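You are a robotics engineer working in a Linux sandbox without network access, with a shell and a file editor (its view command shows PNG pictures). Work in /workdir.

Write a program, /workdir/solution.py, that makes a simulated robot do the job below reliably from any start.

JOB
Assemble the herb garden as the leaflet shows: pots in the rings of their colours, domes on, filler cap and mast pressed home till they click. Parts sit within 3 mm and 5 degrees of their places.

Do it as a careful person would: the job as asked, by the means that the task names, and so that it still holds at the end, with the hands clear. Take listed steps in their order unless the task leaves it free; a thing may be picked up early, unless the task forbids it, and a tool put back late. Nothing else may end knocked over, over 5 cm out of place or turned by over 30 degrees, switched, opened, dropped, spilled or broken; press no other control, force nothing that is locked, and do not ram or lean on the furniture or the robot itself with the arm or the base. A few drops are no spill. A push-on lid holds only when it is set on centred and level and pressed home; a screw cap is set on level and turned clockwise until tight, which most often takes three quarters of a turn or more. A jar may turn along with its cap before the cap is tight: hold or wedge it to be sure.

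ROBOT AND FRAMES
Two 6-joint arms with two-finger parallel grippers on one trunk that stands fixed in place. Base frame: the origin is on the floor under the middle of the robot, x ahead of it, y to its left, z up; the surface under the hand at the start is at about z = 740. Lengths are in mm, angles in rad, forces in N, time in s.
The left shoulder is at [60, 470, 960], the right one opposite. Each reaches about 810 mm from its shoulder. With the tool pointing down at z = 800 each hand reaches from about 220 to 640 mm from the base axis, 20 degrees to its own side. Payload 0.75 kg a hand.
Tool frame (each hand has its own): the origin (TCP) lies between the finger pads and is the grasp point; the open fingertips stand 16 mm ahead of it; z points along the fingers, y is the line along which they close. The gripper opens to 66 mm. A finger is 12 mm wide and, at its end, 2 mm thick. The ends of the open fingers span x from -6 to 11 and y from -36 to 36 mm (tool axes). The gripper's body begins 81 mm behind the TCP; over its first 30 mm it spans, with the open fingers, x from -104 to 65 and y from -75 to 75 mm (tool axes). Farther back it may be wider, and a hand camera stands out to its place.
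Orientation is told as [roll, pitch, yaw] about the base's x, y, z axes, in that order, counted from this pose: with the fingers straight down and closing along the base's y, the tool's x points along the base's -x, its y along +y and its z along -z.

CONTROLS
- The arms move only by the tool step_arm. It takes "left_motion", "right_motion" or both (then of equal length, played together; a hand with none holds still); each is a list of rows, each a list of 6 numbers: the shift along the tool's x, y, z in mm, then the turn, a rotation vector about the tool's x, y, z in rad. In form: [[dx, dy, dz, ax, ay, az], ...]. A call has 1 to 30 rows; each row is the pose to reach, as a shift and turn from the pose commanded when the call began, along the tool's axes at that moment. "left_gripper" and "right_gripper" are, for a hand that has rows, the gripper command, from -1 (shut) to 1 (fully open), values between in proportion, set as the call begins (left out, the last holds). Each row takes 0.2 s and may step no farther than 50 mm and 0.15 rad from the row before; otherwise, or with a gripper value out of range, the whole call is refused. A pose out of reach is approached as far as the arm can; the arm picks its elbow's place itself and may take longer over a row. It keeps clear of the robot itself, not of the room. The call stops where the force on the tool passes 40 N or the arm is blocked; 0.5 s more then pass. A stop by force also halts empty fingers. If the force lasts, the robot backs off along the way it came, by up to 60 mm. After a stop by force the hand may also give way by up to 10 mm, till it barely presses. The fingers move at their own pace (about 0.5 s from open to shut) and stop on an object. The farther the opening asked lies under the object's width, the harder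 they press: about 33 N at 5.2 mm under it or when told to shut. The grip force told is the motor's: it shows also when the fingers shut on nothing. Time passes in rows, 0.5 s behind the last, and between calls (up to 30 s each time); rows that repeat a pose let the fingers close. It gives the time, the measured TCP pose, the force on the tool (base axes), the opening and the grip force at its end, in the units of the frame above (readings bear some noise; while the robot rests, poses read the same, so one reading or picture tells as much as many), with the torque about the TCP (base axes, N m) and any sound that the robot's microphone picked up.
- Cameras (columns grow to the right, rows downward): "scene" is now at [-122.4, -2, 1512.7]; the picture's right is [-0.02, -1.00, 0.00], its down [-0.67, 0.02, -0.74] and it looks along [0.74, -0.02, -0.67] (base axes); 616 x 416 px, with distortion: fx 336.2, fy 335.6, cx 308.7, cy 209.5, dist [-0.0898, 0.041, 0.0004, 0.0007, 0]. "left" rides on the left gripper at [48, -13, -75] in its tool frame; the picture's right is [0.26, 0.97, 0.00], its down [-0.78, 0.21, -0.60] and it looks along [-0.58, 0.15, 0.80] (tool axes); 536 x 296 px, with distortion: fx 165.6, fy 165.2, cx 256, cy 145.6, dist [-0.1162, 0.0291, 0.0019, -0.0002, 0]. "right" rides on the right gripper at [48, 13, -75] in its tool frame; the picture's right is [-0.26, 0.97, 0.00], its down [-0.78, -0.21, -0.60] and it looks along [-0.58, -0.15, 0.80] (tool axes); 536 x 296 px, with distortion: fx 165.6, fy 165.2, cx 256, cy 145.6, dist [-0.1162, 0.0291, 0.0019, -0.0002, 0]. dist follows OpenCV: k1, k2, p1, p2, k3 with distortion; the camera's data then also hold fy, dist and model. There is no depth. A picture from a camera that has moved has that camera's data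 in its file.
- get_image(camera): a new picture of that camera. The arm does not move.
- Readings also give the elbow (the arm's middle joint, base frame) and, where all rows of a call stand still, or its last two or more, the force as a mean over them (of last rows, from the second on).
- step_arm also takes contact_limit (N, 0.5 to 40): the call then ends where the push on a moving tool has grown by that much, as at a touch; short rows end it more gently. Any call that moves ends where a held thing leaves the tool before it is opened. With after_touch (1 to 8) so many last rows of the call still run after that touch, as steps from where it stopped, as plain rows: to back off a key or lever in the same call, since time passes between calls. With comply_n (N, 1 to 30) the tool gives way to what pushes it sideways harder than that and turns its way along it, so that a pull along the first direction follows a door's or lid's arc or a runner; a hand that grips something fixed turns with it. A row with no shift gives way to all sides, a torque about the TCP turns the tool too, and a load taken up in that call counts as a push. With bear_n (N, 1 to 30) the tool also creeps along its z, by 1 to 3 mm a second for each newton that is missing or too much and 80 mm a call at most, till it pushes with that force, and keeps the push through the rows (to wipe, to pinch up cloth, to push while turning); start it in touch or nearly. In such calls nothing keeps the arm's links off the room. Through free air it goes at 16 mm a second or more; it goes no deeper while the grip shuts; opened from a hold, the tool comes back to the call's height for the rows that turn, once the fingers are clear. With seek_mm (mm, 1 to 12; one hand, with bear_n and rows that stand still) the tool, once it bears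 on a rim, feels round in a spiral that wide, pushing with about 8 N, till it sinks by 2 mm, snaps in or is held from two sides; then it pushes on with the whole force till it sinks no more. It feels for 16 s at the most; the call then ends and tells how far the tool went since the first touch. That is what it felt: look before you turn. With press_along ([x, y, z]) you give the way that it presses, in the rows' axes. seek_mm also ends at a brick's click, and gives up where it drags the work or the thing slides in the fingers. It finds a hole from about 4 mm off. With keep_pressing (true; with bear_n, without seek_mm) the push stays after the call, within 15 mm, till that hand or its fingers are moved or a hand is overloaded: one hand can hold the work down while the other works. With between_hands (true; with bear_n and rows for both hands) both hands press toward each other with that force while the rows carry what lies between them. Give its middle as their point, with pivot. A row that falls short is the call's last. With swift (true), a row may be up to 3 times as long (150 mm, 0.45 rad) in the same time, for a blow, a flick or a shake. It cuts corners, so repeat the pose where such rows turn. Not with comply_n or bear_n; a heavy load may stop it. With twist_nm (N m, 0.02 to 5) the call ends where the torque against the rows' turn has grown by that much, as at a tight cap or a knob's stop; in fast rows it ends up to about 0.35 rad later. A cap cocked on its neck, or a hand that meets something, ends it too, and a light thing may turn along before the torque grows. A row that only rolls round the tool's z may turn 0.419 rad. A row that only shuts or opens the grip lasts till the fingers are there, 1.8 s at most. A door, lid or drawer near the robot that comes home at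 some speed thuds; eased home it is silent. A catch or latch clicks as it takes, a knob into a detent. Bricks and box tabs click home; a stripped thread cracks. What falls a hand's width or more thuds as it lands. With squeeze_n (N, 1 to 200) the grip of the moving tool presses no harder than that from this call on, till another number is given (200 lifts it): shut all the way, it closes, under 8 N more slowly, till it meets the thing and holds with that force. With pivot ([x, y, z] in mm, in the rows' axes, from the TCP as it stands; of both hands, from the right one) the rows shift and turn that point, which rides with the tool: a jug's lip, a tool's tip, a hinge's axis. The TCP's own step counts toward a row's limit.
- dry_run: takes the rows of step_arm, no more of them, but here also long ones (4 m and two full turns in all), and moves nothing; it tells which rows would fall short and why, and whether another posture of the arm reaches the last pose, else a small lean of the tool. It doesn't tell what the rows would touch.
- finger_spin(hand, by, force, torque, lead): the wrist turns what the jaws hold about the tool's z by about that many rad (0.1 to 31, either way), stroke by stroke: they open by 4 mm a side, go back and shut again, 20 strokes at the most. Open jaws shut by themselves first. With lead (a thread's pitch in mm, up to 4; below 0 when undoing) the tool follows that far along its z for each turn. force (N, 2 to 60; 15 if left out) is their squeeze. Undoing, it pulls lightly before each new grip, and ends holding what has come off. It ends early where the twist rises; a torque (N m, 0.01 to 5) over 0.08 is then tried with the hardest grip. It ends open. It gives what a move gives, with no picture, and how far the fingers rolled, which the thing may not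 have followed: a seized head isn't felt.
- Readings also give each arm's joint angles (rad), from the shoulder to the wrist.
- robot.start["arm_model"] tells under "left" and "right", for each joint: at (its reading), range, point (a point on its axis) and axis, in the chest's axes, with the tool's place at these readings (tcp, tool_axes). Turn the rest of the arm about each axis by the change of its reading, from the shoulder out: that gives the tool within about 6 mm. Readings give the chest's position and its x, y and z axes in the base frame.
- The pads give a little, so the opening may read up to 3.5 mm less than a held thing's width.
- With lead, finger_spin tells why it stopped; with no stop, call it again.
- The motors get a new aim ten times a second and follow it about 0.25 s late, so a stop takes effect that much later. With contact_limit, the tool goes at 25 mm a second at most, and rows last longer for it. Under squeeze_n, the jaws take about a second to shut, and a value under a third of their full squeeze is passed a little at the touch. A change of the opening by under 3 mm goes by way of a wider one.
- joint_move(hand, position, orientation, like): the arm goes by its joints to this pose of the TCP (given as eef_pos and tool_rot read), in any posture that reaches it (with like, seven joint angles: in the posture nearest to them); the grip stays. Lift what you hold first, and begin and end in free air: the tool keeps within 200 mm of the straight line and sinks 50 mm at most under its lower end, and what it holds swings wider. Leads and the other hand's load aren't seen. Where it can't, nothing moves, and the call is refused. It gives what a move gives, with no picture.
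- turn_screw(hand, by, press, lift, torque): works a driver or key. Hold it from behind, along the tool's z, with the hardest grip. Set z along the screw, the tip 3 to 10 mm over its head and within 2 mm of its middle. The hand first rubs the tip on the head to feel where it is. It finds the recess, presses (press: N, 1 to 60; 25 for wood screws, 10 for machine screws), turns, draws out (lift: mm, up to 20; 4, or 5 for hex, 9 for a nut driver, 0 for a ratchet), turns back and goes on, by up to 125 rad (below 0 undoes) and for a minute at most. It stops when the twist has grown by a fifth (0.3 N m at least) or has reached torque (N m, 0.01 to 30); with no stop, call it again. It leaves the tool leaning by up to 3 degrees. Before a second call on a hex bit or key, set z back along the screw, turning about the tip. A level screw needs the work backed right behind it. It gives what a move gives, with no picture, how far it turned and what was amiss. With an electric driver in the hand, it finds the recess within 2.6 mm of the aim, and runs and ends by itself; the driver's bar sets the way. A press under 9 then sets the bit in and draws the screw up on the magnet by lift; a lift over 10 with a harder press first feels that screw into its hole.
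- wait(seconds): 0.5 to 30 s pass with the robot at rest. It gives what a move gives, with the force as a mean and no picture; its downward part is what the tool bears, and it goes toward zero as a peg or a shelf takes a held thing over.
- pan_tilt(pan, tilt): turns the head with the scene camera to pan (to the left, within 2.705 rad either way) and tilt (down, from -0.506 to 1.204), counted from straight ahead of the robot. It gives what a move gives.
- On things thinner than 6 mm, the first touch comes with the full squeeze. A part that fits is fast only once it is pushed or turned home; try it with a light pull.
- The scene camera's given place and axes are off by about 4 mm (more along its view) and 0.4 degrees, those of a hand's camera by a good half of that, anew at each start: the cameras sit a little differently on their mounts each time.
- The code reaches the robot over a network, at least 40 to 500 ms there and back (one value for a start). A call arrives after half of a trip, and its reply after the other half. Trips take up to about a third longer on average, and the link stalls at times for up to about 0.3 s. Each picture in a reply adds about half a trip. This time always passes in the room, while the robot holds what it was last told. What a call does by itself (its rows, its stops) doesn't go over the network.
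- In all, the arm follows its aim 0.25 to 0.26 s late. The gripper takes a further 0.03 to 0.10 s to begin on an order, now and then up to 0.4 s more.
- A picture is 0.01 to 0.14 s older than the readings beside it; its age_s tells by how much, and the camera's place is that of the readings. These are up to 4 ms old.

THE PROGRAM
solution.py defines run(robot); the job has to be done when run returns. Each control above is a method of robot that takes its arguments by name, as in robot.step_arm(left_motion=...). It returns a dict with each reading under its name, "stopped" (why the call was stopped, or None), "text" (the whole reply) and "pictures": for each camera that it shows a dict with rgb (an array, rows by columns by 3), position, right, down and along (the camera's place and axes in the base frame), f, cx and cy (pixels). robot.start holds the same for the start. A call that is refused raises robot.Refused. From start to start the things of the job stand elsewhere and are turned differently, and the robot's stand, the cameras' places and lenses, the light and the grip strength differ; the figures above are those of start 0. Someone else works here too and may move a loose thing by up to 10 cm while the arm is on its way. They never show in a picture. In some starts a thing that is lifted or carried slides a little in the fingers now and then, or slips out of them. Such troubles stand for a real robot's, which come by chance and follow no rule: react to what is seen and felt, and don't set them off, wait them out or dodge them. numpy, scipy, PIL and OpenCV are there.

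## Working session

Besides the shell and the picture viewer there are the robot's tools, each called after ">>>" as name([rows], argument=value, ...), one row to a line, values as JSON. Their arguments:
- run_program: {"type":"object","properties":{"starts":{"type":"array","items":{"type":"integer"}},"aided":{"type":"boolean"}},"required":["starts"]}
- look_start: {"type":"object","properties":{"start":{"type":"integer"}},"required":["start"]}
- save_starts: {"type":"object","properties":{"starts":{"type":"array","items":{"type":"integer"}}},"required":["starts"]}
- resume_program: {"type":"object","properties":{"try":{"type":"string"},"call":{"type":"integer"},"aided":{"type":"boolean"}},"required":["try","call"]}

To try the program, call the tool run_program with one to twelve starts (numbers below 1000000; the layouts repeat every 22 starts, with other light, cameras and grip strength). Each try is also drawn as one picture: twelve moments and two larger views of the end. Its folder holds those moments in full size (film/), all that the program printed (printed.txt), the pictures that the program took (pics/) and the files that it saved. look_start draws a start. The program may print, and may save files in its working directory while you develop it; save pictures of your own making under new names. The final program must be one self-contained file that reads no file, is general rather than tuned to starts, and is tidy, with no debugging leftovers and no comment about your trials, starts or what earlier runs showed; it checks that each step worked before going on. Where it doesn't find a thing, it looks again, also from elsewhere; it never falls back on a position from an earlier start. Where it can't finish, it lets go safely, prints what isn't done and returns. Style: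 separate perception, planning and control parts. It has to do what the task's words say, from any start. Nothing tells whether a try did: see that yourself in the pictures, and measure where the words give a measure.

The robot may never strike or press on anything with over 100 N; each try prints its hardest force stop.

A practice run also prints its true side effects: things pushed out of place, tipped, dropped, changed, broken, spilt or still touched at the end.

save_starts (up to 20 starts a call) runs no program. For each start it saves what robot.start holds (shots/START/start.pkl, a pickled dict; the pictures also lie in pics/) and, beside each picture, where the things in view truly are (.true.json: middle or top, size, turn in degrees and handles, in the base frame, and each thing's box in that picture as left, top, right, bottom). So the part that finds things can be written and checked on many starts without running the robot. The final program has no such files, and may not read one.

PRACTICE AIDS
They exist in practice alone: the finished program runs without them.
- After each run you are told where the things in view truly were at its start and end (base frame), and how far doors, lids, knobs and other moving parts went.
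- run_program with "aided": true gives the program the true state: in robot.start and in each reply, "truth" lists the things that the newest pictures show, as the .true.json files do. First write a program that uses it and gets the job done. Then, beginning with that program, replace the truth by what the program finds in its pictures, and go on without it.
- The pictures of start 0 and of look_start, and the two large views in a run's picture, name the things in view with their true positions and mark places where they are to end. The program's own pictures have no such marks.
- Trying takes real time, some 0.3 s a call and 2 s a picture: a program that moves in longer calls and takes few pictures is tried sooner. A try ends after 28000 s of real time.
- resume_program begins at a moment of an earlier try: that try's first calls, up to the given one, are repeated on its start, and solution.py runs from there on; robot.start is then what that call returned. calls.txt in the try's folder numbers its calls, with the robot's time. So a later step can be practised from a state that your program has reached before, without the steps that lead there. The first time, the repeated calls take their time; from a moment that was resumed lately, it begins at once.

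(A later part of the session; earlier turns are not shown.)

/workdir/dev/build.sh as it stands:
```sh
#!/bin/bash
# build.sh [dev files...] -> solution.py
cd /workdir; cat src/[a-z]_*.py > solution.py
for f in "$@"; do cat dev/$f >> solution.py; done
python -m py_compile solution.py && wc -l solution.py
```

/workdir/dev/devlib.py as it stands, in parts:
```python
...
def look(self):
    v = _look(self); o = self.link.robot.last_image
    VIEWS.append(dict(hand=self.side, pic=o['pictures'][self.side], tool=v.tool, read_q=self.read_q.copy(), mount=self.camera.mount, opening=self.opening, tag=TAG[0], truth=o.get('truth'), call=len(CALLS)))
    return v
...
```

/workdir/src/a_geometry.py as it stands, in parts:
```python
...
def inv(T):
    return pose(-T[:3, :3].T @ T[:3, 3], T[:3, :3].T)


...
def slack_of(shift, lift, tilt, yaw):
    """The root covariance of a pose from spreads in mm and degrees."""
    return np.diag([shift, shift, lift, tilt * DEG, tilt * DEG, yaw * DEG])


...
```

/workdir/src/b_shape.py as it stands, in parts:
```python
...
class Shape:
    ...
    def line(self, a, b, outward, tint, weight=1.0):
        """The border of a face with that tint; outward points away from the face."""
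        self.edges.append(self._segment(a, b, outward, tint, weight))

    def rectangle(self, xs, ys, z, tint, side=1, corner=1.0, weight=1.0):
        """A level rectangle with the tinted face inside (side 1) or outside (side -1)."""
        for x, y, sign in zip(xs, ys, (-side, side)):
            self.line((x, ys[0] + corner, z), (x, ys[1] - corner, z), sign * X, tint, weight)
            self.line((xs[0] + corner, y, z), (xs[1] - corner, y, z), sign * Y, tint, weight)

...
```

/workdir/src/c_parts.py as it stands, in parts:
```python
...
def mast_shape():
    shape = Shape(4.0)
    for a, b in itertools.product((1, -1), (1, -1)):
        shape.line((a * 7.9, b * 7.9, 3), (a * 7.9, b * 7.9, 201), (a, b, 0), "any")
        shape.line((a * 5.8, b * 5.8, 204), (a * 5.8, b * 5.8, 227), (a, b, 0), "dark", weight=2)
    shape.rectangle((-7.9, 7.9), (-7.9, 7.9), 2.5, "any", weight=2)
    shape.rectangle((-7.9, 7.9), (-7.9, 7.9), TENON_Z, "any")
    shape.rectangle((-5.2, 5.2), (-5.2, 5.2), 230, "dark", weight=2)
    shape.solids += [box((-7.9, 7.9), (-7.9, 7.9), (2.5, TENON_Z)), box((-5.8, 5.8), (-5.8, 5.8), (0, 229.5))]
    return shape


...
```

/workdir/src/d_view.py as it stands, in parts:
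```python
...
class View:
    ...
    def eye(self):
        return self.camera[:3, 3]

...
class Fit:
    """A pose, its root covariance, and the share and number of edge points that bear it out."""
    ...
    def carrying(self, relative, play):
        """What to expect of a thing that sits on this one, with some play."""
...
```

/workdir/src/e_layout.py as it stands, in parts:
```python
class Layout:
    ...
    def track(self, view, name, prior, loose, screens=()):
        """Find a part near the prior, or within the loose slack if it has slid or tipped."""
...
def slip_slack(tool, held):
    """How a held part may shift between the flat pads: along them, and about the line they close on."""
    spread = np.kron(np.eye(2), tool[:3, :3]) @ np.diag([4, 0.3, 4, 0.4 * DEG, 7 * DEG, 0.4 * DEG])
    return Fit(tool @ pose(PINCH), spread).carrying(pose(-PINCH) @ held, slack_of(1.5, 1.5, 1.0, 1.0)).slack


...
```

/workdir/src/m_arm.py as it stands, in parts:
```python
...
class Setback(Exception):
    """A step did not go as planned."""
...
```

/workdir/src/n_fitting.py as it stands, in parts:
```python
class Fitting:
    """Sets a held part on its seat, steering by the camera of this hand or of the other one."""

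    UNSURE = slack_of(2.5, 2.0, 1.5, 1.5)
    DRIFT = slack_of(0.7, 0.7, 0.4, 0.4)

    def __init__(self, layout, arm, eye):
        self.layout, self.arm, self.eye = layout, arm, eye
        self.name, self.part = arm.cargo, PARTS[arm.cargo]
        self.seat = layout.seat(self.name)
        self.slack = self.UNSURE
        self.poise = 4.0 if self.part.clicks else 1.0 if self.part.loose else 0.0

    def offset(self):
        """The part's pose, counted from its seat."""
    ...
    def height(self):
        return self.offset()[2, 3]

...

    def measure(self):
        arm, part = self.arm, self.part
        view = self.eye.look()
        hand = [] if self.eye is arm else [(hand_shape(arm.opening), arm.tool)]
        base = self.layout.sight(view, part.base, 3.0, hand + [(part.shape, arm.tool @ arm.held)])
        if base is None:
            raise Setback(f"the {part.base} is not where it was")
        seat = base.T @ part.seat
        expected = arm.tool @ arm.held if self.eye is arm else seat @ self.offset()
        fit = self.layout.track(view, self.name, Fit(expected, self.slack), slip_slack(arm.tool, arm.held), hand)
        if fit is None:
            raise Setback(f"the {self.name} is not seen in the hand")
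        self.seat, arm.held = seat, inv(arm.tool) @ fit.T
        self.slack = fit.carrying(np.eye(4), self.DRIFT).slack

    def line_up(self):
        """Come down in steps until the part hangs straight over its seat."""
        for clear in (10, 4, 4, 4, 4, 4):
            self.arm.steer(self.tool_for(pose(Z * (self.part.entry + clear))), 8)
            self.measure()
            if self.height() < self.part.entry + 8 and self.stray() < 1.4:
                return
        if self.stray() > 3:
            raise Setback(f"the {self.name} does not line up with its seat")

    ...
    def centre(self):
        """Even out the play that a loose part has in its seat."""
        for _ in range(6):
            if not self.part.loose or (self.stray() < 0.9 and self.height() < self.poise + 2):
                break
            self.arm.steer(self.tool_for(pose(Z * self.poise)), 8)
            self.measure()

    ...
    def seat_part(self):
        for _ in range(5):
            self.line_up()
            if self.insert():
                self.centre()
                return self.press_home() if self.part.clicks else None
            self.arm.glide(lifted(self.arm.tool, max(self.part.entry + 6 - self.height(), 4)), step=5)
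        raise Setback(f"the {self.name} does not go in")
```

```bash
cd /workdir; cat src/p_job.py; cat dev/devlib.py dev/e7.py dev/base.py dev/lg.sh
```

```text
class Job:
    """The steps of the assembly."""

    def __init__(self, robot):
        self.link = Link(robot)
        self.arms = {side: Arm(self.link, side) for side in SHOULDER}
        self.layout = Layout()

    def other(self, arm):
        return self.arms["left" if arm.side == "right" else "right"]

    def room(self, arm, *without):
        other = self.other(arm)
        things = self.layout.things(*without) + [(hand_shape(other.opening), other.tool)]
        if other.cargo:
            things.append((SHAPES[other.cargo], other.tool @ other.held))
        return Room(things, arm_balls(other.side, other.q, other.opening))

    def travel(self, arm, goal, opening=None):
        cargo = apply(arm.held, SHAPES[arm.cargo].hull_points()) if arm.cargo else None
        path = goal is not None and route(arm.side, arm.q, goal, self.room(arm), max(arm.opening, opening or 0), cargo)
        if not path:
            raise Setback(f"no clear way for the {arm.side} arm")
        arm.run(path, opening=opening)
        arm.learn(path[-1])

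    def go_home(self, arm):
        """Clear the scene camera's view; a held part stays upright."""
        if norm((arm.tool - arm.home)[:3, 3]) < 40:
            return
        if arm.cargo:
            turn = rot(-Z * bearing(arm.side, arm.tool[:3, 3]))
            self.travel(arm, pose(arm.home[:3, 3] + (90, 0, -40), turn @ arm.tool[:3, :3]))
        else:
            self.travel(arm, arm.home, opening=66)

    # ---- calibration

    def calibrate(self):
        calibration = Calibration(self.layout.where["trough"])
        middle = apply(self.layout.where["trough"], (0, 0, 50))
        for arm in self.arms.values():
            for turn, lean, spin in ((0, 25, 0), (-25, 35, -35), (25, 35, 35), (10, 15, -40), (-10, 15, 40)):
                heading = bearing(arm.side, middle) + turn * DEG
                self.travel(arm, viewpoint(arm.side, middle, 240, heading, lean * DEG, spin * DEG))
                view = arm.look()
                fit = self.layout.fit(view, "trough", calibration.expected(arm.side, arm.read_q))
                if fit.support > 0.62:
                    calibration.add(arm.side, arm.read_q, view.tool, fit)
                for each in self.arms.values():
                    each.offsets = calibration.offsets(each.side)
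            self.go_home(arm)
        self.layout.put("trough", calibration.trough())

    # ---- taking a part

    def close_in(self, arm, name, grip):
        """Bring the open fingers round a thing, steering by the hand's camera; gives its pose."""
        opening = min(grip_width(SHAPES[name], grip) + 24, 66)
        self.travel(arm, backed(self.layout.where[name] @ grip, 70), opening=opening)
        doubt = 7.0
        for distance in (22, 0, 0, 0, 0):
            fit = self.layout.sight(arm.look(), name, doubt)
            if fit is None or not fit.count:
                raise Setback(f"the {name} is not where it was")
            self.layout.correct(name, fit.T)
            goal, doubt = backed(fit.T @ grip, distance), 1.5
            if arm.miss(goal) < 2.2:
                break
            arm.steer(goal, 15)
        return fit.T

    def take(self, name):
        """Grip the part and lift it."""
        part, arm = PARTS[name], self.arms[PARTS[name].hand]
        cost, grip = best_grip(part, self.layout.where[name], self.layout.seat(name), self.room(arm, name))
        if cost == np.inf:
            raise Setback(f"no way to hold the {name}")
        lies = self.close_in(arm, name, grip)
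        held = squared(inv(arm.tool) @ lies, grip)
        arm.grip(0)
        if abs(arm.opening + 0.5 - grip_width(part.shape, grip)) > 5:
            raise Setback(f"the fingers did not close on the {name}")
        del self.layout.where[name]
        arm.cargo, arm.held = name, held
        arm.glide(lifted(arm.tool, 45), step=10)
        self.check_hold(arm)

    def check_hold(self, arm):
        """Find the held part again, in case it has moved in the fingers."""
        view, loose = arm.look(), slip_slack(arm.tool, arm.held)
        fit = self.layout.track(view, arm.cargo, Fit(arm.tool @ arm.held, 0.4 * loose), loose)
        if fit is None:
            raise Setback(f"the {arm.cargo} is not seen in the hand")
        arm.held = inv(arm.tool) @ fit.T

    # ---- fitting a part

    def carry_over(self, arm):
        """Bring the held part above its seat, and a camera to where it sees both."""
        name, part = arm.cargo, PARTS[arm.cargo]
        seat = self.layout.seat(name)
        arm.held = arm.held @ inv(best_turn(part, seat, arm.held, self.room(arm))[1])
        self.travel(arm, lifted(seat, part.entry + HOVER) @ inv(arm.held))
        eye = self.other(arm) if part.watch else arm
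        fitting = Fitting(self.layout, arm, eye)
        if part.watch:
            self.check_hold(arm)
            for turn, lean in ((-20, 35), (30, 28)):
                target = apply(seat, part.watch)
                self.travel(eye, best_viewpoint(eye.side, target, 200, turn * DEG, lean * DEG, self.room(eye)))
                fitting.measure()
        else:
            fitting.measure()
        return fitting

    def let_go(self, arm):
        name = arm.cargo
        self.layout.where[name] = arm.tool @ arm.held
        arm.cargo = None
        arm.grip(arm.opening + 12)
        arm.glide(backed(arm.tool, 45), step=12)

    def check_seated(self, name, eye):
        part, view = PARTS[name], eye.look()
        self.layout.where[name] = self.layout.seat(name)
        hand = [(hand_shape(arm.opening), arm.tool) for arm in self.arms.values() if arm is not eye]
        base = self.layout.sight(view, part.base, 3.0, hand)
        fit = base and self.layout.track(view, name, base.carrying(part.seat, slack_of(1.5, 1.5, 1.5, 1.5)),
                                         slack_of(4, 4, 6, 4), hand)
        if fit is None:
            raise Setback(f"the {name} is not seen on its seat")
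        self.last = offset = inv(base.T @ part.seat) @ fit.T
        if norm(offset[:3, 3]) > 3.5 or tilt_of(offset) > 4 * DEG:
            self.layout.where[name] = self.layout.seat(name) @ offset
            raise Setback(f"the {name} sits askew")
        self.layout.fitted.append(name)

    def fit_part(self, name):
        arm = self.arms[PARTS[name].hand]
        if arm.cargo is None:
            self.take(name)
        fitting = self.carry_over(arm)
        if PARTS[name].clicks:
            self.link.catch = None
        fitting.seat_part()
        self.let_go(arm)
        self.check_seated(name, fitting.eye)

    def recover(self):
        """After a setback: take the hands out of the way, with what they still hold."""
        for arm in self.arms.values():
            if arm.cargo and arm.opening < grip_width(SHAPES[arm.cargo], inv(arm.held)) / 2:
                arm.cargo = None
            if norm((arm.tool - arm.home)[:3, 3]) > 40:
                if arm.cargo:
                    arm.glide(drawn_in(arm.side, lifted(arm.tool, PARTS[arm.cargo].entry + 10)), step=8)
                else:
                    arm.grip(arm.opening + 12)
                    arm.glide(backed(arm.tool, 45), step=12)
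        for arm in self.arms.values():
            self.go_home(arm)

    # ---- the trough

    def draw_trough_near(self):
        start = self.layout.where["trough"]
        goal = best_trough_place(start, self.layout.things("trough", *self.layout.fitted))
        grips = {}
        for arm, sign in zip(self.arms.values(), (-1, 1)):
            room = self.room(arm, "trough")
            options = [grip for y in (-25, -40, -10) for grip in grips_at((133.5 * sign, y, 61), (15, 25, 35, 45), np.pi / 2)]
            grips[arm] = easiest(options, lambda g: sum(taking_effort(arm.side, T @ g, room, 34) for T in (start, goal)))[1]
            self.close_in(arm, "trough", grips[arm])
        for arm in grips:
            arm.grip(0)
        start = self.layout.where["trough"]
        way = straight(start, goal, 8)
        pull = 8 * unit((goal - start)[:3, 3])
        holds = {arm: inv(start) @ arm.tool for arm in grips}
        play({arm: arm.rows(follow(arm.side, arm.q, [T @ hold for T in way]), pull) for arm, hold in holds.items()})
        play({arm: arm.rows([arm.q], 0 * pull) for arm in grips})
        ends = [arm.tool @ inv(hold) for arm, hold in holds.items()]
        self.layout.put("trough", levelled(sum(ends) / 2, TABLE_Z))
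        for arm in grips:
            arm.grip(30)
        for arm in grips:
            arm.glide(backed(arm.tool, 70), step=15)
        fit = self.layout.sight(arm.look(), "trough", 5)
        if fit is None:
            raise Setback("the trough did not follow the hands")
        self.layout.correct("trough", fit.T)


# ---- development aids ----
import pickle, time, traceback, sys
np.set_printoptions(precision=2, suppress=True, linewidth=200)
VIEWS, CALLS, TAG = [], [], ['']
say = print
LOG = []
def print(*a, **k): LOG.append(' '.join(' '.join(str(x) for x in a).split()))
class Logged:
    def __init__(s, r): s.r = r; s.start = r.start; s.Refused = r.Refused
    def __getattr__(s, name):
        def call(**k):
            o = getattr(s.r, name)(**k)
            CALLS.append(dict(name=name, args=k, tag=TAG[0], out={a: b for a, b in o.items() if a != 'pictures'}))
            if name == 'get_image' and k['camera'] == 'scene':
                VIEWS.append(dict(hand='scene', pic=o['pictures']['scene'], tag=TAG[0], truth=o.get('truth'), call=len(CALLS)))
            if name == 'get_image': s.last_image = o
            if name not in ('get_image',):
                ex = [l for l in o['text'].split('\n') if l.strip() and not l.startswith(('left_', 'right_', 'chest', 'head', 'time_s', 'truth', 'left joints', 'right joints'))]
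                if ex or o.get('stopped'): print('   [%d %s]' % (CALL0[0] + len(CALLS), name), str(ex)[:200])
            return o
        return call
_look = Arm.look
def look(self):
    v = _look(self); o = self.link.robot.last_image
    VIEWS.append(dict(hand=self.side, pic=o['pictures'][self.side], tool=v.tool, read_q=self.read_q.copy(), mount=self.camera.mount, opening=self.opening, tag=TAG[0], truth=o.get('truth'), call=len(CALLS)))
    return v
Arm.look = look
def dump(extra=None):
    open('log.txt', 'w').write('\n'.join(LOG) + '\n')
    pickle.dump(dict(views=VIEWS, calls=CALLS, extra=extra), open('log.pkl', 'wb'))
NAMES = {'herb trough': 'trough', 'pot deck': 'deck', 'grow lamp': 'lamp', 'lamp mast': 'mast', 'mast holder': 'holder', 'float gauge': 'float', 'filler cap': 'cap', 'basil pot': 'green pot', 'thyme pot': 'yellow pot', 'sage pot': 'purple pot', 'seedling dome': 'dome'}
def truth_poses(truth):
    out = {}; k = 0
    for t in truth:
        n = NAMES.get(t['name'])
        if n is None: continue
        if n == 'dome': n = list(RING_XY)[k] + ' dome'; k += 1
        T = upright(t['centre'][0], t['centre'][1], t['foot_top_z'][0], t['yaw'] * DEG)
        out[n] = T @ pose((0, -18.5, 0)) if n == 'trough' else T
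    return out
def deg(t): return np.r_[t[:3], t[3:] / DEG]

def wrap_print(cls, name, fn):
    old = getattr(cls, name)
    def new(self, *a, **k):
        r = old(self, *a, **k); fn(self, r, *a, **k); return r
    setattr(cls, name, new)
FITS = []
_locate = locate
def locate(views, shape, prior):
    f = _locate(views, shape, prior); n = [k for k, s in SHAPES.items() if s is shape]
    if n and VIEWS:
        VIEWS[-1].setdefault('fits', []).append((n[0], f.T, f.support, f.count, prior.T)); FITS.append('%s %.2f/%d' % (n[0], f.support, f.count))
    return f
def fits():
    s = ' | '.join(FITS); FITS.clear(); return s
def _m(self, r):
    rel = self.offset(); arm = self.arm
    print('  v%d off' % (len(VIEWS) - 1), rel[:3, 3], 'rot', np.array([rel[0, 2], rel[1, 2], wrap(yaw_of(rel), 2 * np.pi / len(self.part.turns))]) / DEG, 'F', arm.reply[arm.side + '_contact_force'], fits(), true_offset(arm.link.robot.last_image.get('truth'), self.name))
def true_offset(truth, name):
    if not truth: return ''
    key = 'seedling dome' if 'dome' in name else [k for k, v in NAMES.items() if v == name][0]
    W = truth_poses(truth); ts = [t for t in truth if t['name'] == key]
    if 'trough' not in W or not ts: return ''
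    S = W['trough']; chainl = []; n = name
    while n != 'trough': chainl.append(n); n = PARTS[n].base
    for n in chainl[::-1]: S = S @ PARTS[n].seat
    t = min(ts, key=lambda t: norm(t['centre'] - S[:3, 3]))
    return 'TRUE %s tilt %s' % (apply(inv(S), t['centre']) - Z * t['size'][2] / 2, t['tilt'])
wrap_print(Fitting, 'measure', _m)
wrap_print(Job, 'close_in', lambda self, r, arm, name, grip: print('  v%d close_in' % (len(VIEWS) - 1), name, deg(twist_between(r @ grip, arm.tool)), 'lean %.0f' % (np.arccos(-arm.tool[2, 2]) / DEG), fits()))
wrap_print(Job, 'check_hold', lambda self, r, arm: print('  v%d holds' % (len(VIEWS) - 1), arm.cargo, 'opening', arm.opening, 'tilt %.1f' % (tilt_of(arm.tool @ arm.held) / DEG), fits()))
wrap_print(Job, 'calibrate', lambda self, r: print('cal', [a.offsets / DEG for a in self.arms.values()], fits()))
wrap_print(Job, 'check_seated', lambda self, r, name, eye: print('  v%d seated' % (len(VIEWS) - 1), deg(twist_between(np.eye(4), self.last)), fits()))
def report(job):
    o = job.link.robot.get_image(camera='scene')
    if not o.get('truth'): return ''
    return {n: true_offset(o['truth'], n) for n in job.layout.fitted}
STATES = {}
CALL0 = [0]
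def save_state(job, key):
    d = dict(layout=job.layout.__dict__, arms={s: {k: v for k, v in a.__dict__.items() if k not in ('link', 'camera', 'reply')} for s, a in job.arms.items()},
             cams={s: {k: v for k, v in a.camera.__dict__.items() if k != 'masks'} for s, a in job.arms.items()}, call=CALL0[0] + len(CALLS),
             rest={k: v for k, v in job.__dict__.items() if k not in ('link', 'arms', 'layout')})
    open('state_%s.pkl' % key.replace(' ', '_'), 'wb').write(pickle.dumps(d)); print('== %s: call %d, t=%.0f' % (key, d['call'], max(c['out'].get('time_s', 0) for c in CALLS[-3:])))
def load_state(robot, path):
    d = pickle.load(open(path, 'rb')); job = Job.__new__(Job); job.link = Link(robot); job.layout = Layout(); job.layout.__dict__.update(d['layout']); job.arms = {}; job.__dict__.update(d['rest']); CALL0[0] = d['call']
    for s in d['arms']:
        a = job.arms[s] = Arm.__new__(Arm); a.__dict__.update(d['arms'][s]); a.link = job.link; a.__dict__.pop('clicked', 0); a.camera = HandCamera.__new__(HandCamera); a.camera.__dict__.update(d['cams'][s]); a.camera.masks = {}; a.reply = {}
    return job
def run(robot):
    robot = Logged(robot)
    try: explore(robot)
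    except Exception: print(traceback.format_exc()); say('CRASH', traceback.format_exc()[-200:])
    dump()
RESUME = ('014_start14', 'mast')
STEPS = ['float', 'drag', 'deck', 'cap', 'green pot', 'yellow pot', 'purple pot', 'green dome', 'yellow dome', 'purple dome', 'mast', 'lamp']
def truth_survey(job):
    truth = job.link.robot.get_image(camera='scene')['truth']; L = job.layout; held = [a.cargo for a in job.arms.values()]
    for t in truth:
        if t['tilt'] > 10: say('tilted', t['name'], t['centre'], t['tilt'])
    for n, T in truth_poses(truth).items():
        if n not in L.fitted and n not in held and not (n.endswith('dome') and (n in L.where or L.fitted)) and T[2, 3] < 750:
            if n != 'trough' or n not in L.where or norm(T - L.where[n]) > 12: L.put(n, T)
    domes = [upright(*t['centre'][:2]) for t in truth if t['name'] == 'seedling dome' and t['foot_top_z'][0] < 745]
    for n in [c + ' dome' for c in RING_XY]:
        others = [T for m, T in L.where.items() if m.endswith('dome') and m != n]
        free = [T for T in domes if all(norm(T[:3, 3] - o[:3, 3]) > 20 for o in others)]
        if n not in L.fitted and n not in held and free: L.put(n, min(free, key=lambda T: norm(T - L.where.get(n, T))))
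def explore(robot):
    if RESUME:
        job = load_state(robot, '/workdir/runs/%s/state_%s.pkl' % (RESUME[0], RESUME[1].replace(' ', '_'))); steps = STEPS[STEPS.index(RESUME[1]):]
    else:
        job = Job(robot); steps = STEPS
        for a in job.arms.values(): a.park()
        robot.pan_tilt(pan=0.0, tilt=0.8)
        for k in range(3):
            truth_survey(job); TAG[0] = 'cal'; T0 = job.layout.where['trough']; job.calibrate(); truth_survey(job)
            if norm(job.layout.where['trough'] - T0) < 15: break
            say('trough moved')
    for name in steps:
        for attempt in range(3):
            TAG[0] = name; truth_survey(job); save_state(job, name)
            try:
                if name == 'drag': job.draw_trough_near(); print(job.layout.where['trough'][:2, 3], yaw_of(job.layout.where['trough']) / DEG)
                else: job.fit_part(name)
                print(fits())
                for a in job.arms.values(): job.go_home(a)
                print(report(job).get(name)); break
            except Setback as e:
                print('SETBACK', e, fits()); say(name, ':', str(e)[:150]); job.recover()
        else: return
    print(report(job))
import sys,glob,pickle,json
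for f in sorted(glob.glob('/workdir/src/[a-y]_*.py')): exec(compile(open(f).read(),f,'exec'))
np.set_printoptions(precision=2,suppress=True,linewidth=200)
def draw(view,items,scale=3,crop=True,rot180=False,pad=15,size=None):
    im=cv2.resize(view.rgb.astype(np.uint8),None,fx=scale,fy=scale,interpolation=cv2.INTER_CUBIC)[:,:,::-1].copy()
    allp=[]
    for shape,T in items:
        o=Outline(view,shape,T)
        if not len(o): continue
        d,c=o.match(1.5)
        for p,dd,cc in zip(o.pixels,d,c):
            cv2.circle(im,tuple(np.rint((p+0.5)*scale-0.5).astype(int)),1,(0,255,0) if cc>0.15 and abs(dd)<0.9 else (0,0,255),-1)
        allp.append(o.pixels)
    if crop and allp:
        a=np.vstack(allp); lo=((a.min(0)-pad).clip(0)*scale).astype(int); hi=((a.max(0)+pad)*scale).astype(int)
        im=im[lo[1]:hi[1],lo[0]:hi[0]]
    if rot180: im=im[::-1,::-1].copy()
    return im
def montage(ims,cols,out='/workdir/m.png',cell=(400,300),labels=None):
    w,h=cell; M=np.zeros((h*((len(ims)+cols-1)//cols),w*cols,3),np.uint8)
    for k,i in enumerate(ims):
        s=min(w/i.shape[1],h/i.shape[0]); i=cv2.resize(i,(max(1,int(i.shape[1]*s)),max(1,int(i.shape[0]*s))),interpolation=cv2.INTER_AREA if s<1 else cv2.INTER_LINEAR)
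        if labels: cv2.putText(i,str(labels[k]),(2,12),0,0.45,(0,255,255),1)
        M[k//cols*h:k//cols*h+i.shape[0],k%cols*w:k%cols*w+i.shape[1]]=i
    cv2.imwrite(out,M)
R0=np.diag([-1.,1,-1])
def rotm(rpy): return Rotation.from_euler('xyz',rpy).as_matrix()@R0
_cams={}
def handcam(start,h):
    if (start,h) not in _cams:
        d=pickle.load(open(f'/workdir/shots/{start}/start.pkl','rb'))
        _cams[start,h]=HandCamera(d['pictures'][h],pose(d[h+'_eef_pos'],rotm(d[h+'_tool_rot'])),d[h+'_opening'])
    return _cams[start,h]
def load(run,start=''):
    p=glob.glob(f'/workdir/runs/{run:03d}_start{start}'+('' if start!='' else '*'))[0]; start=int(p.split('start')[1]); out=[]
    for e in pickle.load(open(p+'/log.pkl','rb')):
        c=handcam(start,e['hand']); v=c.view(e['pic'],c.read_tool(e['pic']),e['read'][e['hand']+'_opening']); v.e=e; v.start=start; out.append(v)
    return out
def things(start):
    T={}
    for c in ['scene','left','right']:
        for t in json.load(open(f'/workdir/shots/{start}/pics/000_{c}.true.json'))['things']: T[(t['name'],tuple(t['centre']))]=t
    return list(T.values())
OFF={'herb trough':(0,-18.5),'grow lamp':(0,0)}
def tpose(t):
    T=upright(t['centre'][0],t['centre'][1],t['foot_top_z'][0],t['yaw']*DEG)
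    return T@pose((*OFF.get(t['name'],(0,0)),0))
def true(start,name,i=0): return tpose([t for t in things(start) if t['name']==name][i])
NAMES = {'herb trough': 'trough', 'pot deck': 'deck', 'grow lamp': 'lamp', 'lamp mast': 'mast', 'mast holder': 'holder', 'float gauge': 'float', 'filler cap': 'cap', 'basil pot': 'green pot', 'thyme pot': 'yellow pot', 'sage pot': 'purple pot', 'seedling dome': 'dome'}
def tposes(truth):
    out={}; k=0
    for t in truth or []:
        n=NAMES.get(t['name'])
        if n is None: continue
        if n=='dome': n=list(RING_XY)[k]+' dome'; k+=1
        out[n]=tpose(t)
    return out
def deg(t): return np.r_[t[:3],t[3:]/DEG]
def views(run,start):
    L=pickle.load(open(f'/workdir/runs/{run:03d}_start{start}/log.pkl','rb')); out=[]; cams={}
    for e in L['views']:
        if e['hand']=='scene': v=View(e['pic'])
        else:
            h=e['hand']
            if h not in cams:
                c=HandCamera.__new__(HandCamera); c.mount=e['mount']; w=View(e['pic'],pose(rotation=rot(X*np.pi))); c.size=w.rgb.shape[1::-1]
                px=np.stack(np.meshgrid(*(np.arange(0.5,n,2) for n in c.size)),-1); c.rays=apply(c.mount@w.camera,w.on_plane(px,-200)); c.masks={}; cams[h]=c
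            v=cams[h].view(e['pic'],e['tool'],e['opening'])
        v.e=e; v.tag=e['tag']; v.hand=e['hand']; v.W=tposes(e['truth']); v.start=start; out.append(v)
    return out
def crop(v,p,r,scale=4):
    c=v.project(np.array(p,float)); k=max(8,int(r*v.focal[0]/norm(v.eye-p))); x,y=np.rint(c).astype(int)
    im=np.pad(v.rgb.astype(np.uint8),((400,400),(400,400),(0,0)))[np.clip(y,-200,500)+400-k:np.clip(y,-200,500)+400+k,np.clip(x,-200,700)+400-k:np.clip(x,-200,700)+400+k,::-1]
    im=cv2.resize(im,None,fx=scale,fy=scale,interpolation=cv2.INTER_CUBIC)
    return im if v.hand=='scene' else im[::-1,::-1].copy()
#!/bin/bash
# lg.sh run start [from-pattern] [lines]
f=/workdir/runs/$(printf %03d $1)_start$2/log.txt
if [ -n "$3" ]; then grep -A${4:-15} -- "$3" $f | cut -c1-210; else cut -c1-210 $f; fi
```

View /workdir/start0/pics/000_scene.png

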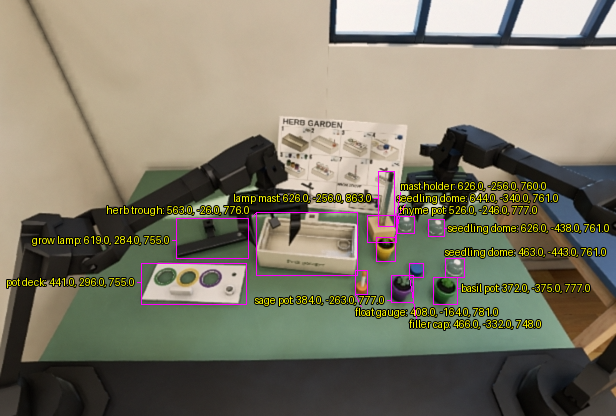

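```bash
cd /workdir; dev/lg.sh 15 14 | head -70; ls runs/015_start14 runs/014_start14
```

```text
== mast: call 310, t=0
v4 close_in mast [ 0.37 0.5 -0.17 -0.2 0.04 -0.13] lean 40 mast 0.74/85 | mast 0.61/78 | mast 0.89/111 | mast 0.83/105
v5 holds mast opening 15.0 tilt 0.6 mast 0.80/81
v6 holds mast opening 15.0 tilt 0.2 mast 0.74/74 | mast 0.65/70
v7 off [ 2.67 -6.19 69.86] rot [-0.43 1.41 0.06] F [0.0, -0.1, 1.3] trough 0.95/176 | mast 0.84/113 TRUE [ 2.07 -4.69 68. ] tilt 2
v8 off [ 5.72 -4.53 66.06] rot [-1.84 1.33 -0.31] F [0.0, -0.1, 1.3] trough 0.95/160 | mast 0.87/139 TRUE [ 2.07 -4.69 67. ] tilt 2
v9 off [ 0.81 -0.98 58.91] rot [-0.24 0.32 -0.25] F [5.3, 3.4, -0.3] trough 0.95/154 | mast 0.77/135 | mast 0.88/147 | mast 0.88/146 TRUE [ 0.5 -3.09 60. ] tilt 1
v10 off [ 1.39 0.57 52.81] rot [-0.25 -0.28 -0.17] F [-0.6, -0.2, 0.1] trough 0.94/153 | mast 0.83/144 TRUE [ 1.46 -2.79 54. ] tilt 1
v11 off [ 0.16 -1.02 53.14] rot [ 0.17 0. -0.05] F [-3.3, -2.5, -1.2] trough 0.95/153 | mast 0.83/146 TRUE [-0.45 -3.4 54. ] tilt 1
v12 off [0.46 0.49 7.76] rot [ 0.04 -0.01 0.2 ] F [1.1, 0.3, 1.4] trough 0.94/150 | mast 0.79/109 | mast 0.82/113 TRUE [-0.11 -1.19 7. ] tilt 1
v13 off [-2.27 2.01 58.55] rot [ 0.48 0.04 -0.3 ] F [0.2, 0.2, -3.4] trough 0.94/156 | mast 0.85/146 TRUE [-1.37 -0.55 59. ] tilt 1
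v14 off [ 1.17 -0.53 53.27] rot [-0.09 -0.12 0.21] F [0.9, 0.1, -0.1] trough 0.95/153 | mast 0.84/144 TRUE [ 0.5 -3.09 54. ] tilt 1
v15 off [-0.44 0.13 9.29] rot [-0. 0.03 -0.1 ] F [-0.1, -0.5, 2.8] trough 0.94/151 | mast 0.77/108 | mast 0.81/112 TRUE [-0.76 -2.45 9. ] tilt 1
v16 off [ 0.38 0.16 58.93] rot [ 0.02 0.57 -0.25] F [-0.2, 0.3, -3.5] trough 0.95/157 | mast 0.84/141 TRUE [-0.45 -3.4 59. ] tilt 1
v17 off [-1.05 0.08 54.76] rot [ 0.18 -0.16 -0.44] F [3.6, 3.7, -0.5] trough 0.94/154 | mast 0.89/149 TRUE [-1.4 -3.71 55. ] tilt 2
v18 off [-0.19 -0.01 11.89] rot [-0.46 -0.06 -0.16] F [0.5, -0.1, 4.1] trough 0.95/152 | mast 0.83/116 TRUE [-1.71 -2.76 11. ] tilt 1
v19 off [-3.16 0.28 59.65] rot [ 0.58 0.26 -0.21] F [5.0, 4.6, -0.4] trough 0.94/154 | mast 0.86/142 TRUE [-0.83 -1.79 60. ] tilt 1
v20 off [ 0.22 -0.1 55.07] rot [ 0.05 0.12 -0.34] F [0.8, 0.6, 1.4] trough 0.94/151 | mast 0.87/148 TRUE [ 1.66 -3.11 55. ] tilt 1
v21 off [ 0.02 -0.88 11.02] rot [-0.3 0.23 -0.72] F [0.8, 0.1, 4.4] trough 0.93/145 | mast 0.83/118 TRUE [ 0.41 -2.45 11. ] tilt 1
v22 off [-2.22 0.39 59.57] rot [ 0.61 0.09 -0.06] F [-0.1, 0.3, -3.7] trough 0.95/158 | mast 0.90/146 TRUE [-0.54 -2.74 59. ] tilt 2
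v23 off [ 1.56 -0.82 53.22] rot [ 0.09 -0.01 0.63] F [0.3, 0.2, 1.0] trough 0.96/152 | mast 0.85/142 TRUE [ 1.96 -4.07 53. ] tilt 2
v24 off [ 1.66 0.95 51.93] rot [-0.16 -0.06 0.03] F [-2.6, -3.7, -1.1] trough 0.95/152 | mast 0.89/150 TRUE [ 2.33 -1.86 52. ] tilt 2
v25 off [ 0.03 0.02 54.14] rot [-0.08 -0.05 0. ] F [-1.6, -1.4, -1.9] trough 0.95/151 | mast 0.86/147 TRUE [ 0.71 -3.41 54. ] tilt 1
v26 off [ 0.01 -0.66 10.29] rot [-0.58 0.21 -0.38] F [-0.4, 1.0, 2.8] trough 0.94/147 | mast 0.85/117 TRUE [ 0.41 -2.45 9. ] tilt 1
SETBACK the mast does not go in
== mast: call 374, t=663
v28 holds mast opening 15.0 tilt 2.0 mast 0.52/44 | mast 0.73/65 | mast 0.80/70
v29 off [ 0.92 -2.3 70.33] rot [ 1.05 -0.32 -0.35] F [0.3, 0.8, 1.8] trough 0.95/174 | mast 0.88/117 TRUE [ 3.2 -4.73 70. ] tilt 1
v30 off [ 2.6 -1.54 67.79] rot [-0.63 -1.15 -1.35] F [0.3, 0.8, 1.8] trough 0.94/163 | mast 0.96/150 TRUE [ 2.54 -5.98 69. ] tilt 1
v31 off [-3.77 -1.27 60.82] rot [ 0.5 -0.47 -0.55] F [-4.6, -2.8, -1.6] trough 0.93/154 | mast 0.84/140 TRUE [-1.13 -0.83 67. ] tilt 1
v32 off [-0.8 -0.07 54.65] rot [ 0.17 -0.4 -0.54] F [-2.7, -1.9, -0.6] trough 0.93/149 | mast 0.88/149 TRUE [ 1.45 1. 61. ] tilt 1
v33 off [-1.48 3.95 46.85] rot [-2.07 -1.66 0.06] F [-0.2, 0.9, 23.2] trough 0.90/146 | mast 0.32/45 | mast 0.93/148 | mast 0.93/148 TRUE [-4.21 2.41 50. ] tilt 2
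v34 off [ 0.25 0.52 58.98] rot [-0.15 -0.29 -0.59] F [5.5, 4.3, -1.0] trough 0.93/150 | mast 0.90/150 TRUE [ 1.82 3.21 62. ] tilt 1
v35 off [ 1.94 0.9 53.07] rot [-0.19 -0.39 -0.39] F [-0.2, 0.8, 1.0] trough 0.93/148 | mast 0.83/141 TRUE [ 3.73 3.79 57. ] tilt 2
v36 off [-1.17 0.68 53.64] rot [ 0.2 -0.38 -0.12] F [-4.2, -2.4, -0.1] trough 0.93/146 | mast 0.88/151 TRUE [ 1.53 4.17 58. ] tilt 2
v37 off [ 0.12 -1.87 25.07] rot [-0.95 0.31 -0.91] F [-1.2, 1.7, 12.4] trough 0.93/145 | mast 0.91/137 TRUE [-0.38 3.58 29. ] tilt 2
v38 off [-3.64 -0.3 59.72] rot [ 1.01 -0.03 -0.69] F [3.8, 3.6, -1.0] trough 0.93/149 | mast 0.79/134 | mast 0.86/147 TRUE [-0.01 5.79 63. ] tilt 2
v39 off [-0.72 0.98 53.17] rot [ 0.27 -0.15 -0.71] F [-3.5, -2.8, -1.4] trough 0.94/146 | mast 0.84/147 TRUE [ 1.61 7.33 58. ] tilt 2
v40 off [ 0.64 4.9 43.78] rot [-1.99 -1.58 -0.57] F [-1.2, -0.6, 21.1] trough 0.87/137 | mast 0.33/33 | mast 0.87/143 | mast 0.87/144 TRUE [-1.85 8.36 50. ] tilt 2
v41 off [-1.23 0.98 58.74] rot [ 0.09 -0.41 -0.31] F [4.3, 4.0, -1.7] trough 0.93/147 | mast 0.80/136 | mast 0.80/137 TRUE [ 0.65 7.03 65. ] tilt 3
v42 off [-0.51 -2.2 52.59] rot [ 0.03 -0.12 -0.1 ] F [-0.5, 0.4, 0.8] trough 0.93/143 | mast 0.85/146 TRUE [ 1.24 5.12 60. ] tilt 3
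v43 off [-0.92 -0.9 55.1 ] rot [ 0.01 0.07 -0.24] F [-4.6, -3.1, -0.5] trough 0.93/146 | mast 0.81/139 TRUE [ 0.65 7.03 62. ] tilt 3
v44 off [ 1.09 2.55 38.56] rot [-1.59 0.03 -0.69] F [-0.1, -0.3, 17.9] trough 0.90/140 | mast 0.37/32 | mast 0.89/142 | mast 0.89/142 TRUE [-0.23 9.9 47. ] tilt 5
v45 off [-5.67 0.6 58.97] rot [ 2.05 0.41 -0.47] F [3.0, 2.0, -2.0] trough 0.93/148 | mast 0.26/47 | mast 0.79/135 | mast 0.79/135 TRUE [ 0.36 7.99 65. ] tilt 4
v46 off [-0.05 1.25 53.99] rot [ 0.03 -0.58 -0.27] F [-3.5, -3.3, -0.4] trough 0.94/144 | mast 0.78/133 | mast 0.79/135 TRUE [ 1.61 7.33 61. ] tilt 3
v47 off [ 1.46 3.15 37.95] rot [-1.72 -0.52 -0.56] F [0.2, 0.3, 18.5] trough 0.86/133 | mast 0.33/29 | mast 0.88/140 | mast 0.89/142 TRUE [-1.18 9.61 47. ] tilt 5
SETBACK the mast does not go in
== mast: call 425, t=752
SETBACK the mast is not seen in the hand mast 0.23/10 | mast 0.47/18 | mast 0.38/15
runs/014_start14:
calls.txt
film
film.png
log.pkl
log.txt
pics
printed.txt
solution.py
state_cap.pkl
state_deck.pkl
state_drag.pkl
state_float.pkl
state_green_dome.pkl
state_green_pot.pkl
state_lamp.pkl
state_mast.pkl
state_purple_dome.pkl
state_purple_pot.pkl
state_yellow_dome.pkl
state_yellow_pot.pkl

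runs/015_start14:
calls.txt
film
film.png
log.pkl
log.txt
pics
printed.txt
solution.py
state_mast.pkl
```

```bash
cd /workdir; python - <<'E'
import re
def sub(f,a,b):
    s=open(f).read(); assert s.count(a)==1,(f,a,s.count(a)); open(f,'w').write(s.replace(a,b))
sub('src/c_parts.py',"    shape.rectangle((-7.9, 7.9), (-7.9, 7.9), 2.5, \"any\", weight=2)\n","")
sub('src/c_parts.py',"shape.line((a * 7.9, b * 7.9, 3),","shape.line((a * 7.9, b * 7.9, 8),")
sub('src/n_fitting.py',"DRIFT = slack_of(0.7, 0.7, 0.4, 0.4)","DRIFT = slack_of(0.4, 0.4, 0.25, 0.25)")
sub('src/n_fitting.py',"""        self.slack = self.UNSURE
        self.measure()
        return self.height() < self.poise + 3.5
""","""        self.measure(touched=True)
        return self.height() < max(self.poise + 3.5, self.part.clicks * self.part.entry / 2)
""")
sub('src/n_fitting.py',"""    def measure(self):
        arm, part = self.arm, self.part
        view = self.eye.look()
""","""    def measure(self, touched=False):
        arm, part = self.arm, self.part
        view, loose = self.eye.look(), slip_slack(arm.tool, arm.held)
""")
sub('src/n_fitting.py',"""        fit = self.layout.track(view, self.name, Fit(expected, self.slack), slip_slack(arm.tool, arm.held), hand)
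""","""        prior = Fit(expected, self.slack).carrying(np.eye(4), 0.4 * loose if touched else self.DRIFT)
        fit = self.layout.track(view, self.name, prior, loose, hand)
""")
sub('src/n_fitting.py',"""        self.seat, arm.held = seat, inv(arm.tool) @ fit.T
        self.slack = fit.carrying(np.eye(4), self.DRIFT).slack
""","""        self.seat, self.slack, arm.held = seat, fit.slack, inv(arm.tool) @ fit.T
""")
sub('src/n_fitting.py',"""                return
            self.measure()
            self.centre()
""","""                return
            self.measure(touched=True)
            self.centre()
""")
sub('src/n_fitting.py',"for _ in range(5):\n            self.line_up()","for _ in range(3):\n            self.line_up()")
sub('src/p_job.py',"""        if fit is None:
            raise Setback(f"the {arm.cargo} is not seen in the hand")
        arm.held = inv(arm.tool) @ fit.T
""","""        if fit is not None:
            arm.held = inv(arm.tool) @ fit.T
""")
E
dev/build.sh devlib.py e7.py
```

```text
1718 solution.py
```

>>> resume_program(try="014_start14", call=309, aided=true)

```text
start 14: the program ran to its end; ended at 594 s after 22 calls; force stops 0; side effects: hg mast is still touched; picture: runs/016_start14/film.png
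truly, at the start (base frame, mm): herb trough middle [542.0, -12.0, 776.0], turned -101.0 degrees; float gauge middle [425.0, -214.0, 781.0], turned -66.0 degrees; pot deck middle [539.0, 337.0, 755.0], turned -93.0 degrees; basil pot middle [386.0, -418.0, 777.0], turned -68.0 degrees; seedling dome middle [491.0, -440.0, 761.0], turned -91.0 degrees; thyme pot middle [541.0, -230.0, 777.0], turned -78.0 degrees; seedling dome middle [645.0, -335.0, 761.0], turned -81.0 degrees; sage pot middle [343.0, -225.0, 777.0], turned -71.0 degrees; seedling dome middle [636.0, -404.0, 761.0], turned -92.0 degrees; grow lamp middle [737.0, 289.0, 755.0], turned -58.0 degrees; filler cap middle [464.0, -292.0, 748.0], turned -83.0 degrees; lamp mast middle [628.0, -253.0, 863.0], turned -85.0 degrees; mast holder middle [628.0, -253.0, 760.0], turned -85.0 degrees
truly, at the end (base frame, mm): herb trough middle [381.0, -20.0, 776.0], turned -108.0 degrees; float gauge middle [360.0, -123.0, 791.0], turned -47.0 degrees; pot deck middle [364.0, -14.0, 817.0], turned -108.0 degrees; basil pot middle [404.0, 69.0, 799.0], turned -87.0 degrees; seedling dome middle [404.0, 70.0, 834.0], turned 11.0 degrees; thyme pot middle [386.0, 7.0, 799.0], turned -53.0 degrees; seedling dome middle [385.0, 8.0, 834.0], turned -70.0 degrees; sage pot middle [365.0, -56.0, 799.0], turned -65.0 degrees; seedling dome middle [365.0, -55.0, 834.0], turned -35.0 degrees; grow lamp middle [737.0, 289.0, 755.0], turned -58.0 degrees; filler cap middle [306.0, -105.0, 817.0], turned -48.0 degrees; lamp mast middle [446.0, -41.0, 885.0], turned -17.0 degrees; mast holder middle [627.0, -253.0, 760.0], turned -85.0 degrees; leaflet middle [818.0, -131.0, 873.0], turned -96.0 degrees
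CRASH olution.py", line 1631, in new
    r = old(self, *a, **k); fn(self, r, *a, **k); return r
                            ~~^^^^^^^^^^^^^^^^^^
TypeError: _m() got an unexpected keyword argument 'touched'
```

```bash
cd /workdir; sed -i 's/^def _m(self, r):/def _m(self, r, **k):/' dev/devlib.py; dev/build.sh devlib.py e7.py
```

```text
1718 solution.py
```

>>> resume_program(try="014_start14", call=309, aided=true)

```text
start 14: the program ran to its end; ended at 823 s after 144 calls; force stops 0; side effects: hg lamp is still touched; picture: runs/017_start14/film.png
truly, at the start (base frame, mm): herb trough middle [542.0, -12.0, 776.0], turned -101.0 degrees; float gauge middle [425.0, -214.0, 781.0], turned -66.0 degrees; pot deck middle [539.0, 337.0, 755.0], turned -93.0 degrees; basil pot middle [386.0, -418.0, 777.0], turned -68.0 degrees; seedling dome middle [491.0, -440.0, 761.0], turned -91.0 degrees; thyme pot middle [541.0, -230.0, 777.0], turned -78.0 degrees; seedling dome middle [645.0, -335.0, 761.0], turned -81.0 degrees; sage pot middle [343.0, -225.0, 777.0], turned -71.0 degrees; seedling dome middle [636.0, -404.0, 761.0], turned -92.0 degrees; grow lamp middle [737.0, 289.0, 755.0], turned -58.0 degrees; filler cap middle [464.0, -292.0, 748.0], turned -83.0 degrees; lamp mast middle [628.0, -253.0, 863.0], turned -85.0 degrees; mast holder middle [628.0, -253.0, 760.0], turned -85.0 degrees
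truly, at the end (base frame, mm): herb trough middle [381.0, -20.0, 776.0], turned -108.0 degrees; float gauge middle [360.0, -123.0, 791.0], turned -47.0 degrees; pot deck middle [364.0, -14.0, 817.0], turned -108.0 degrees; basil pot middle [404.0, 69.0, 799.0], turned -87.0 degrees; seedling dome middle [404.0, 70.0, 834.0], turned 11.0 degrees; thyme pot middle [386.0, 7.0, 799.0], turned -53.0 degrees; seedling dome middle [385.0, 8.0, 834.0], turned -70.0 degrees; sage pot middle [365.0, -56.0, 799.0], turned -65.0 degrees; seedling dome middle [365.0, -55.0, 834.0], turned -35.0 degrees; grow lamp middle [478.0, 471.0, 986.0], turned -53.0 degrees; filler cap middle [306.0, -105.0, 817.0], turned -48.0 degrees; lamp mast middle [447.0, -41.0, 877.0], turned -18.0 degrees; mast holder middle [628.0, -253.0, 760.0], turned -85.0 degrees
lamp : the lamp does not go in
lamp : the lamp does not go in
lamp : the lamp does not go in
```

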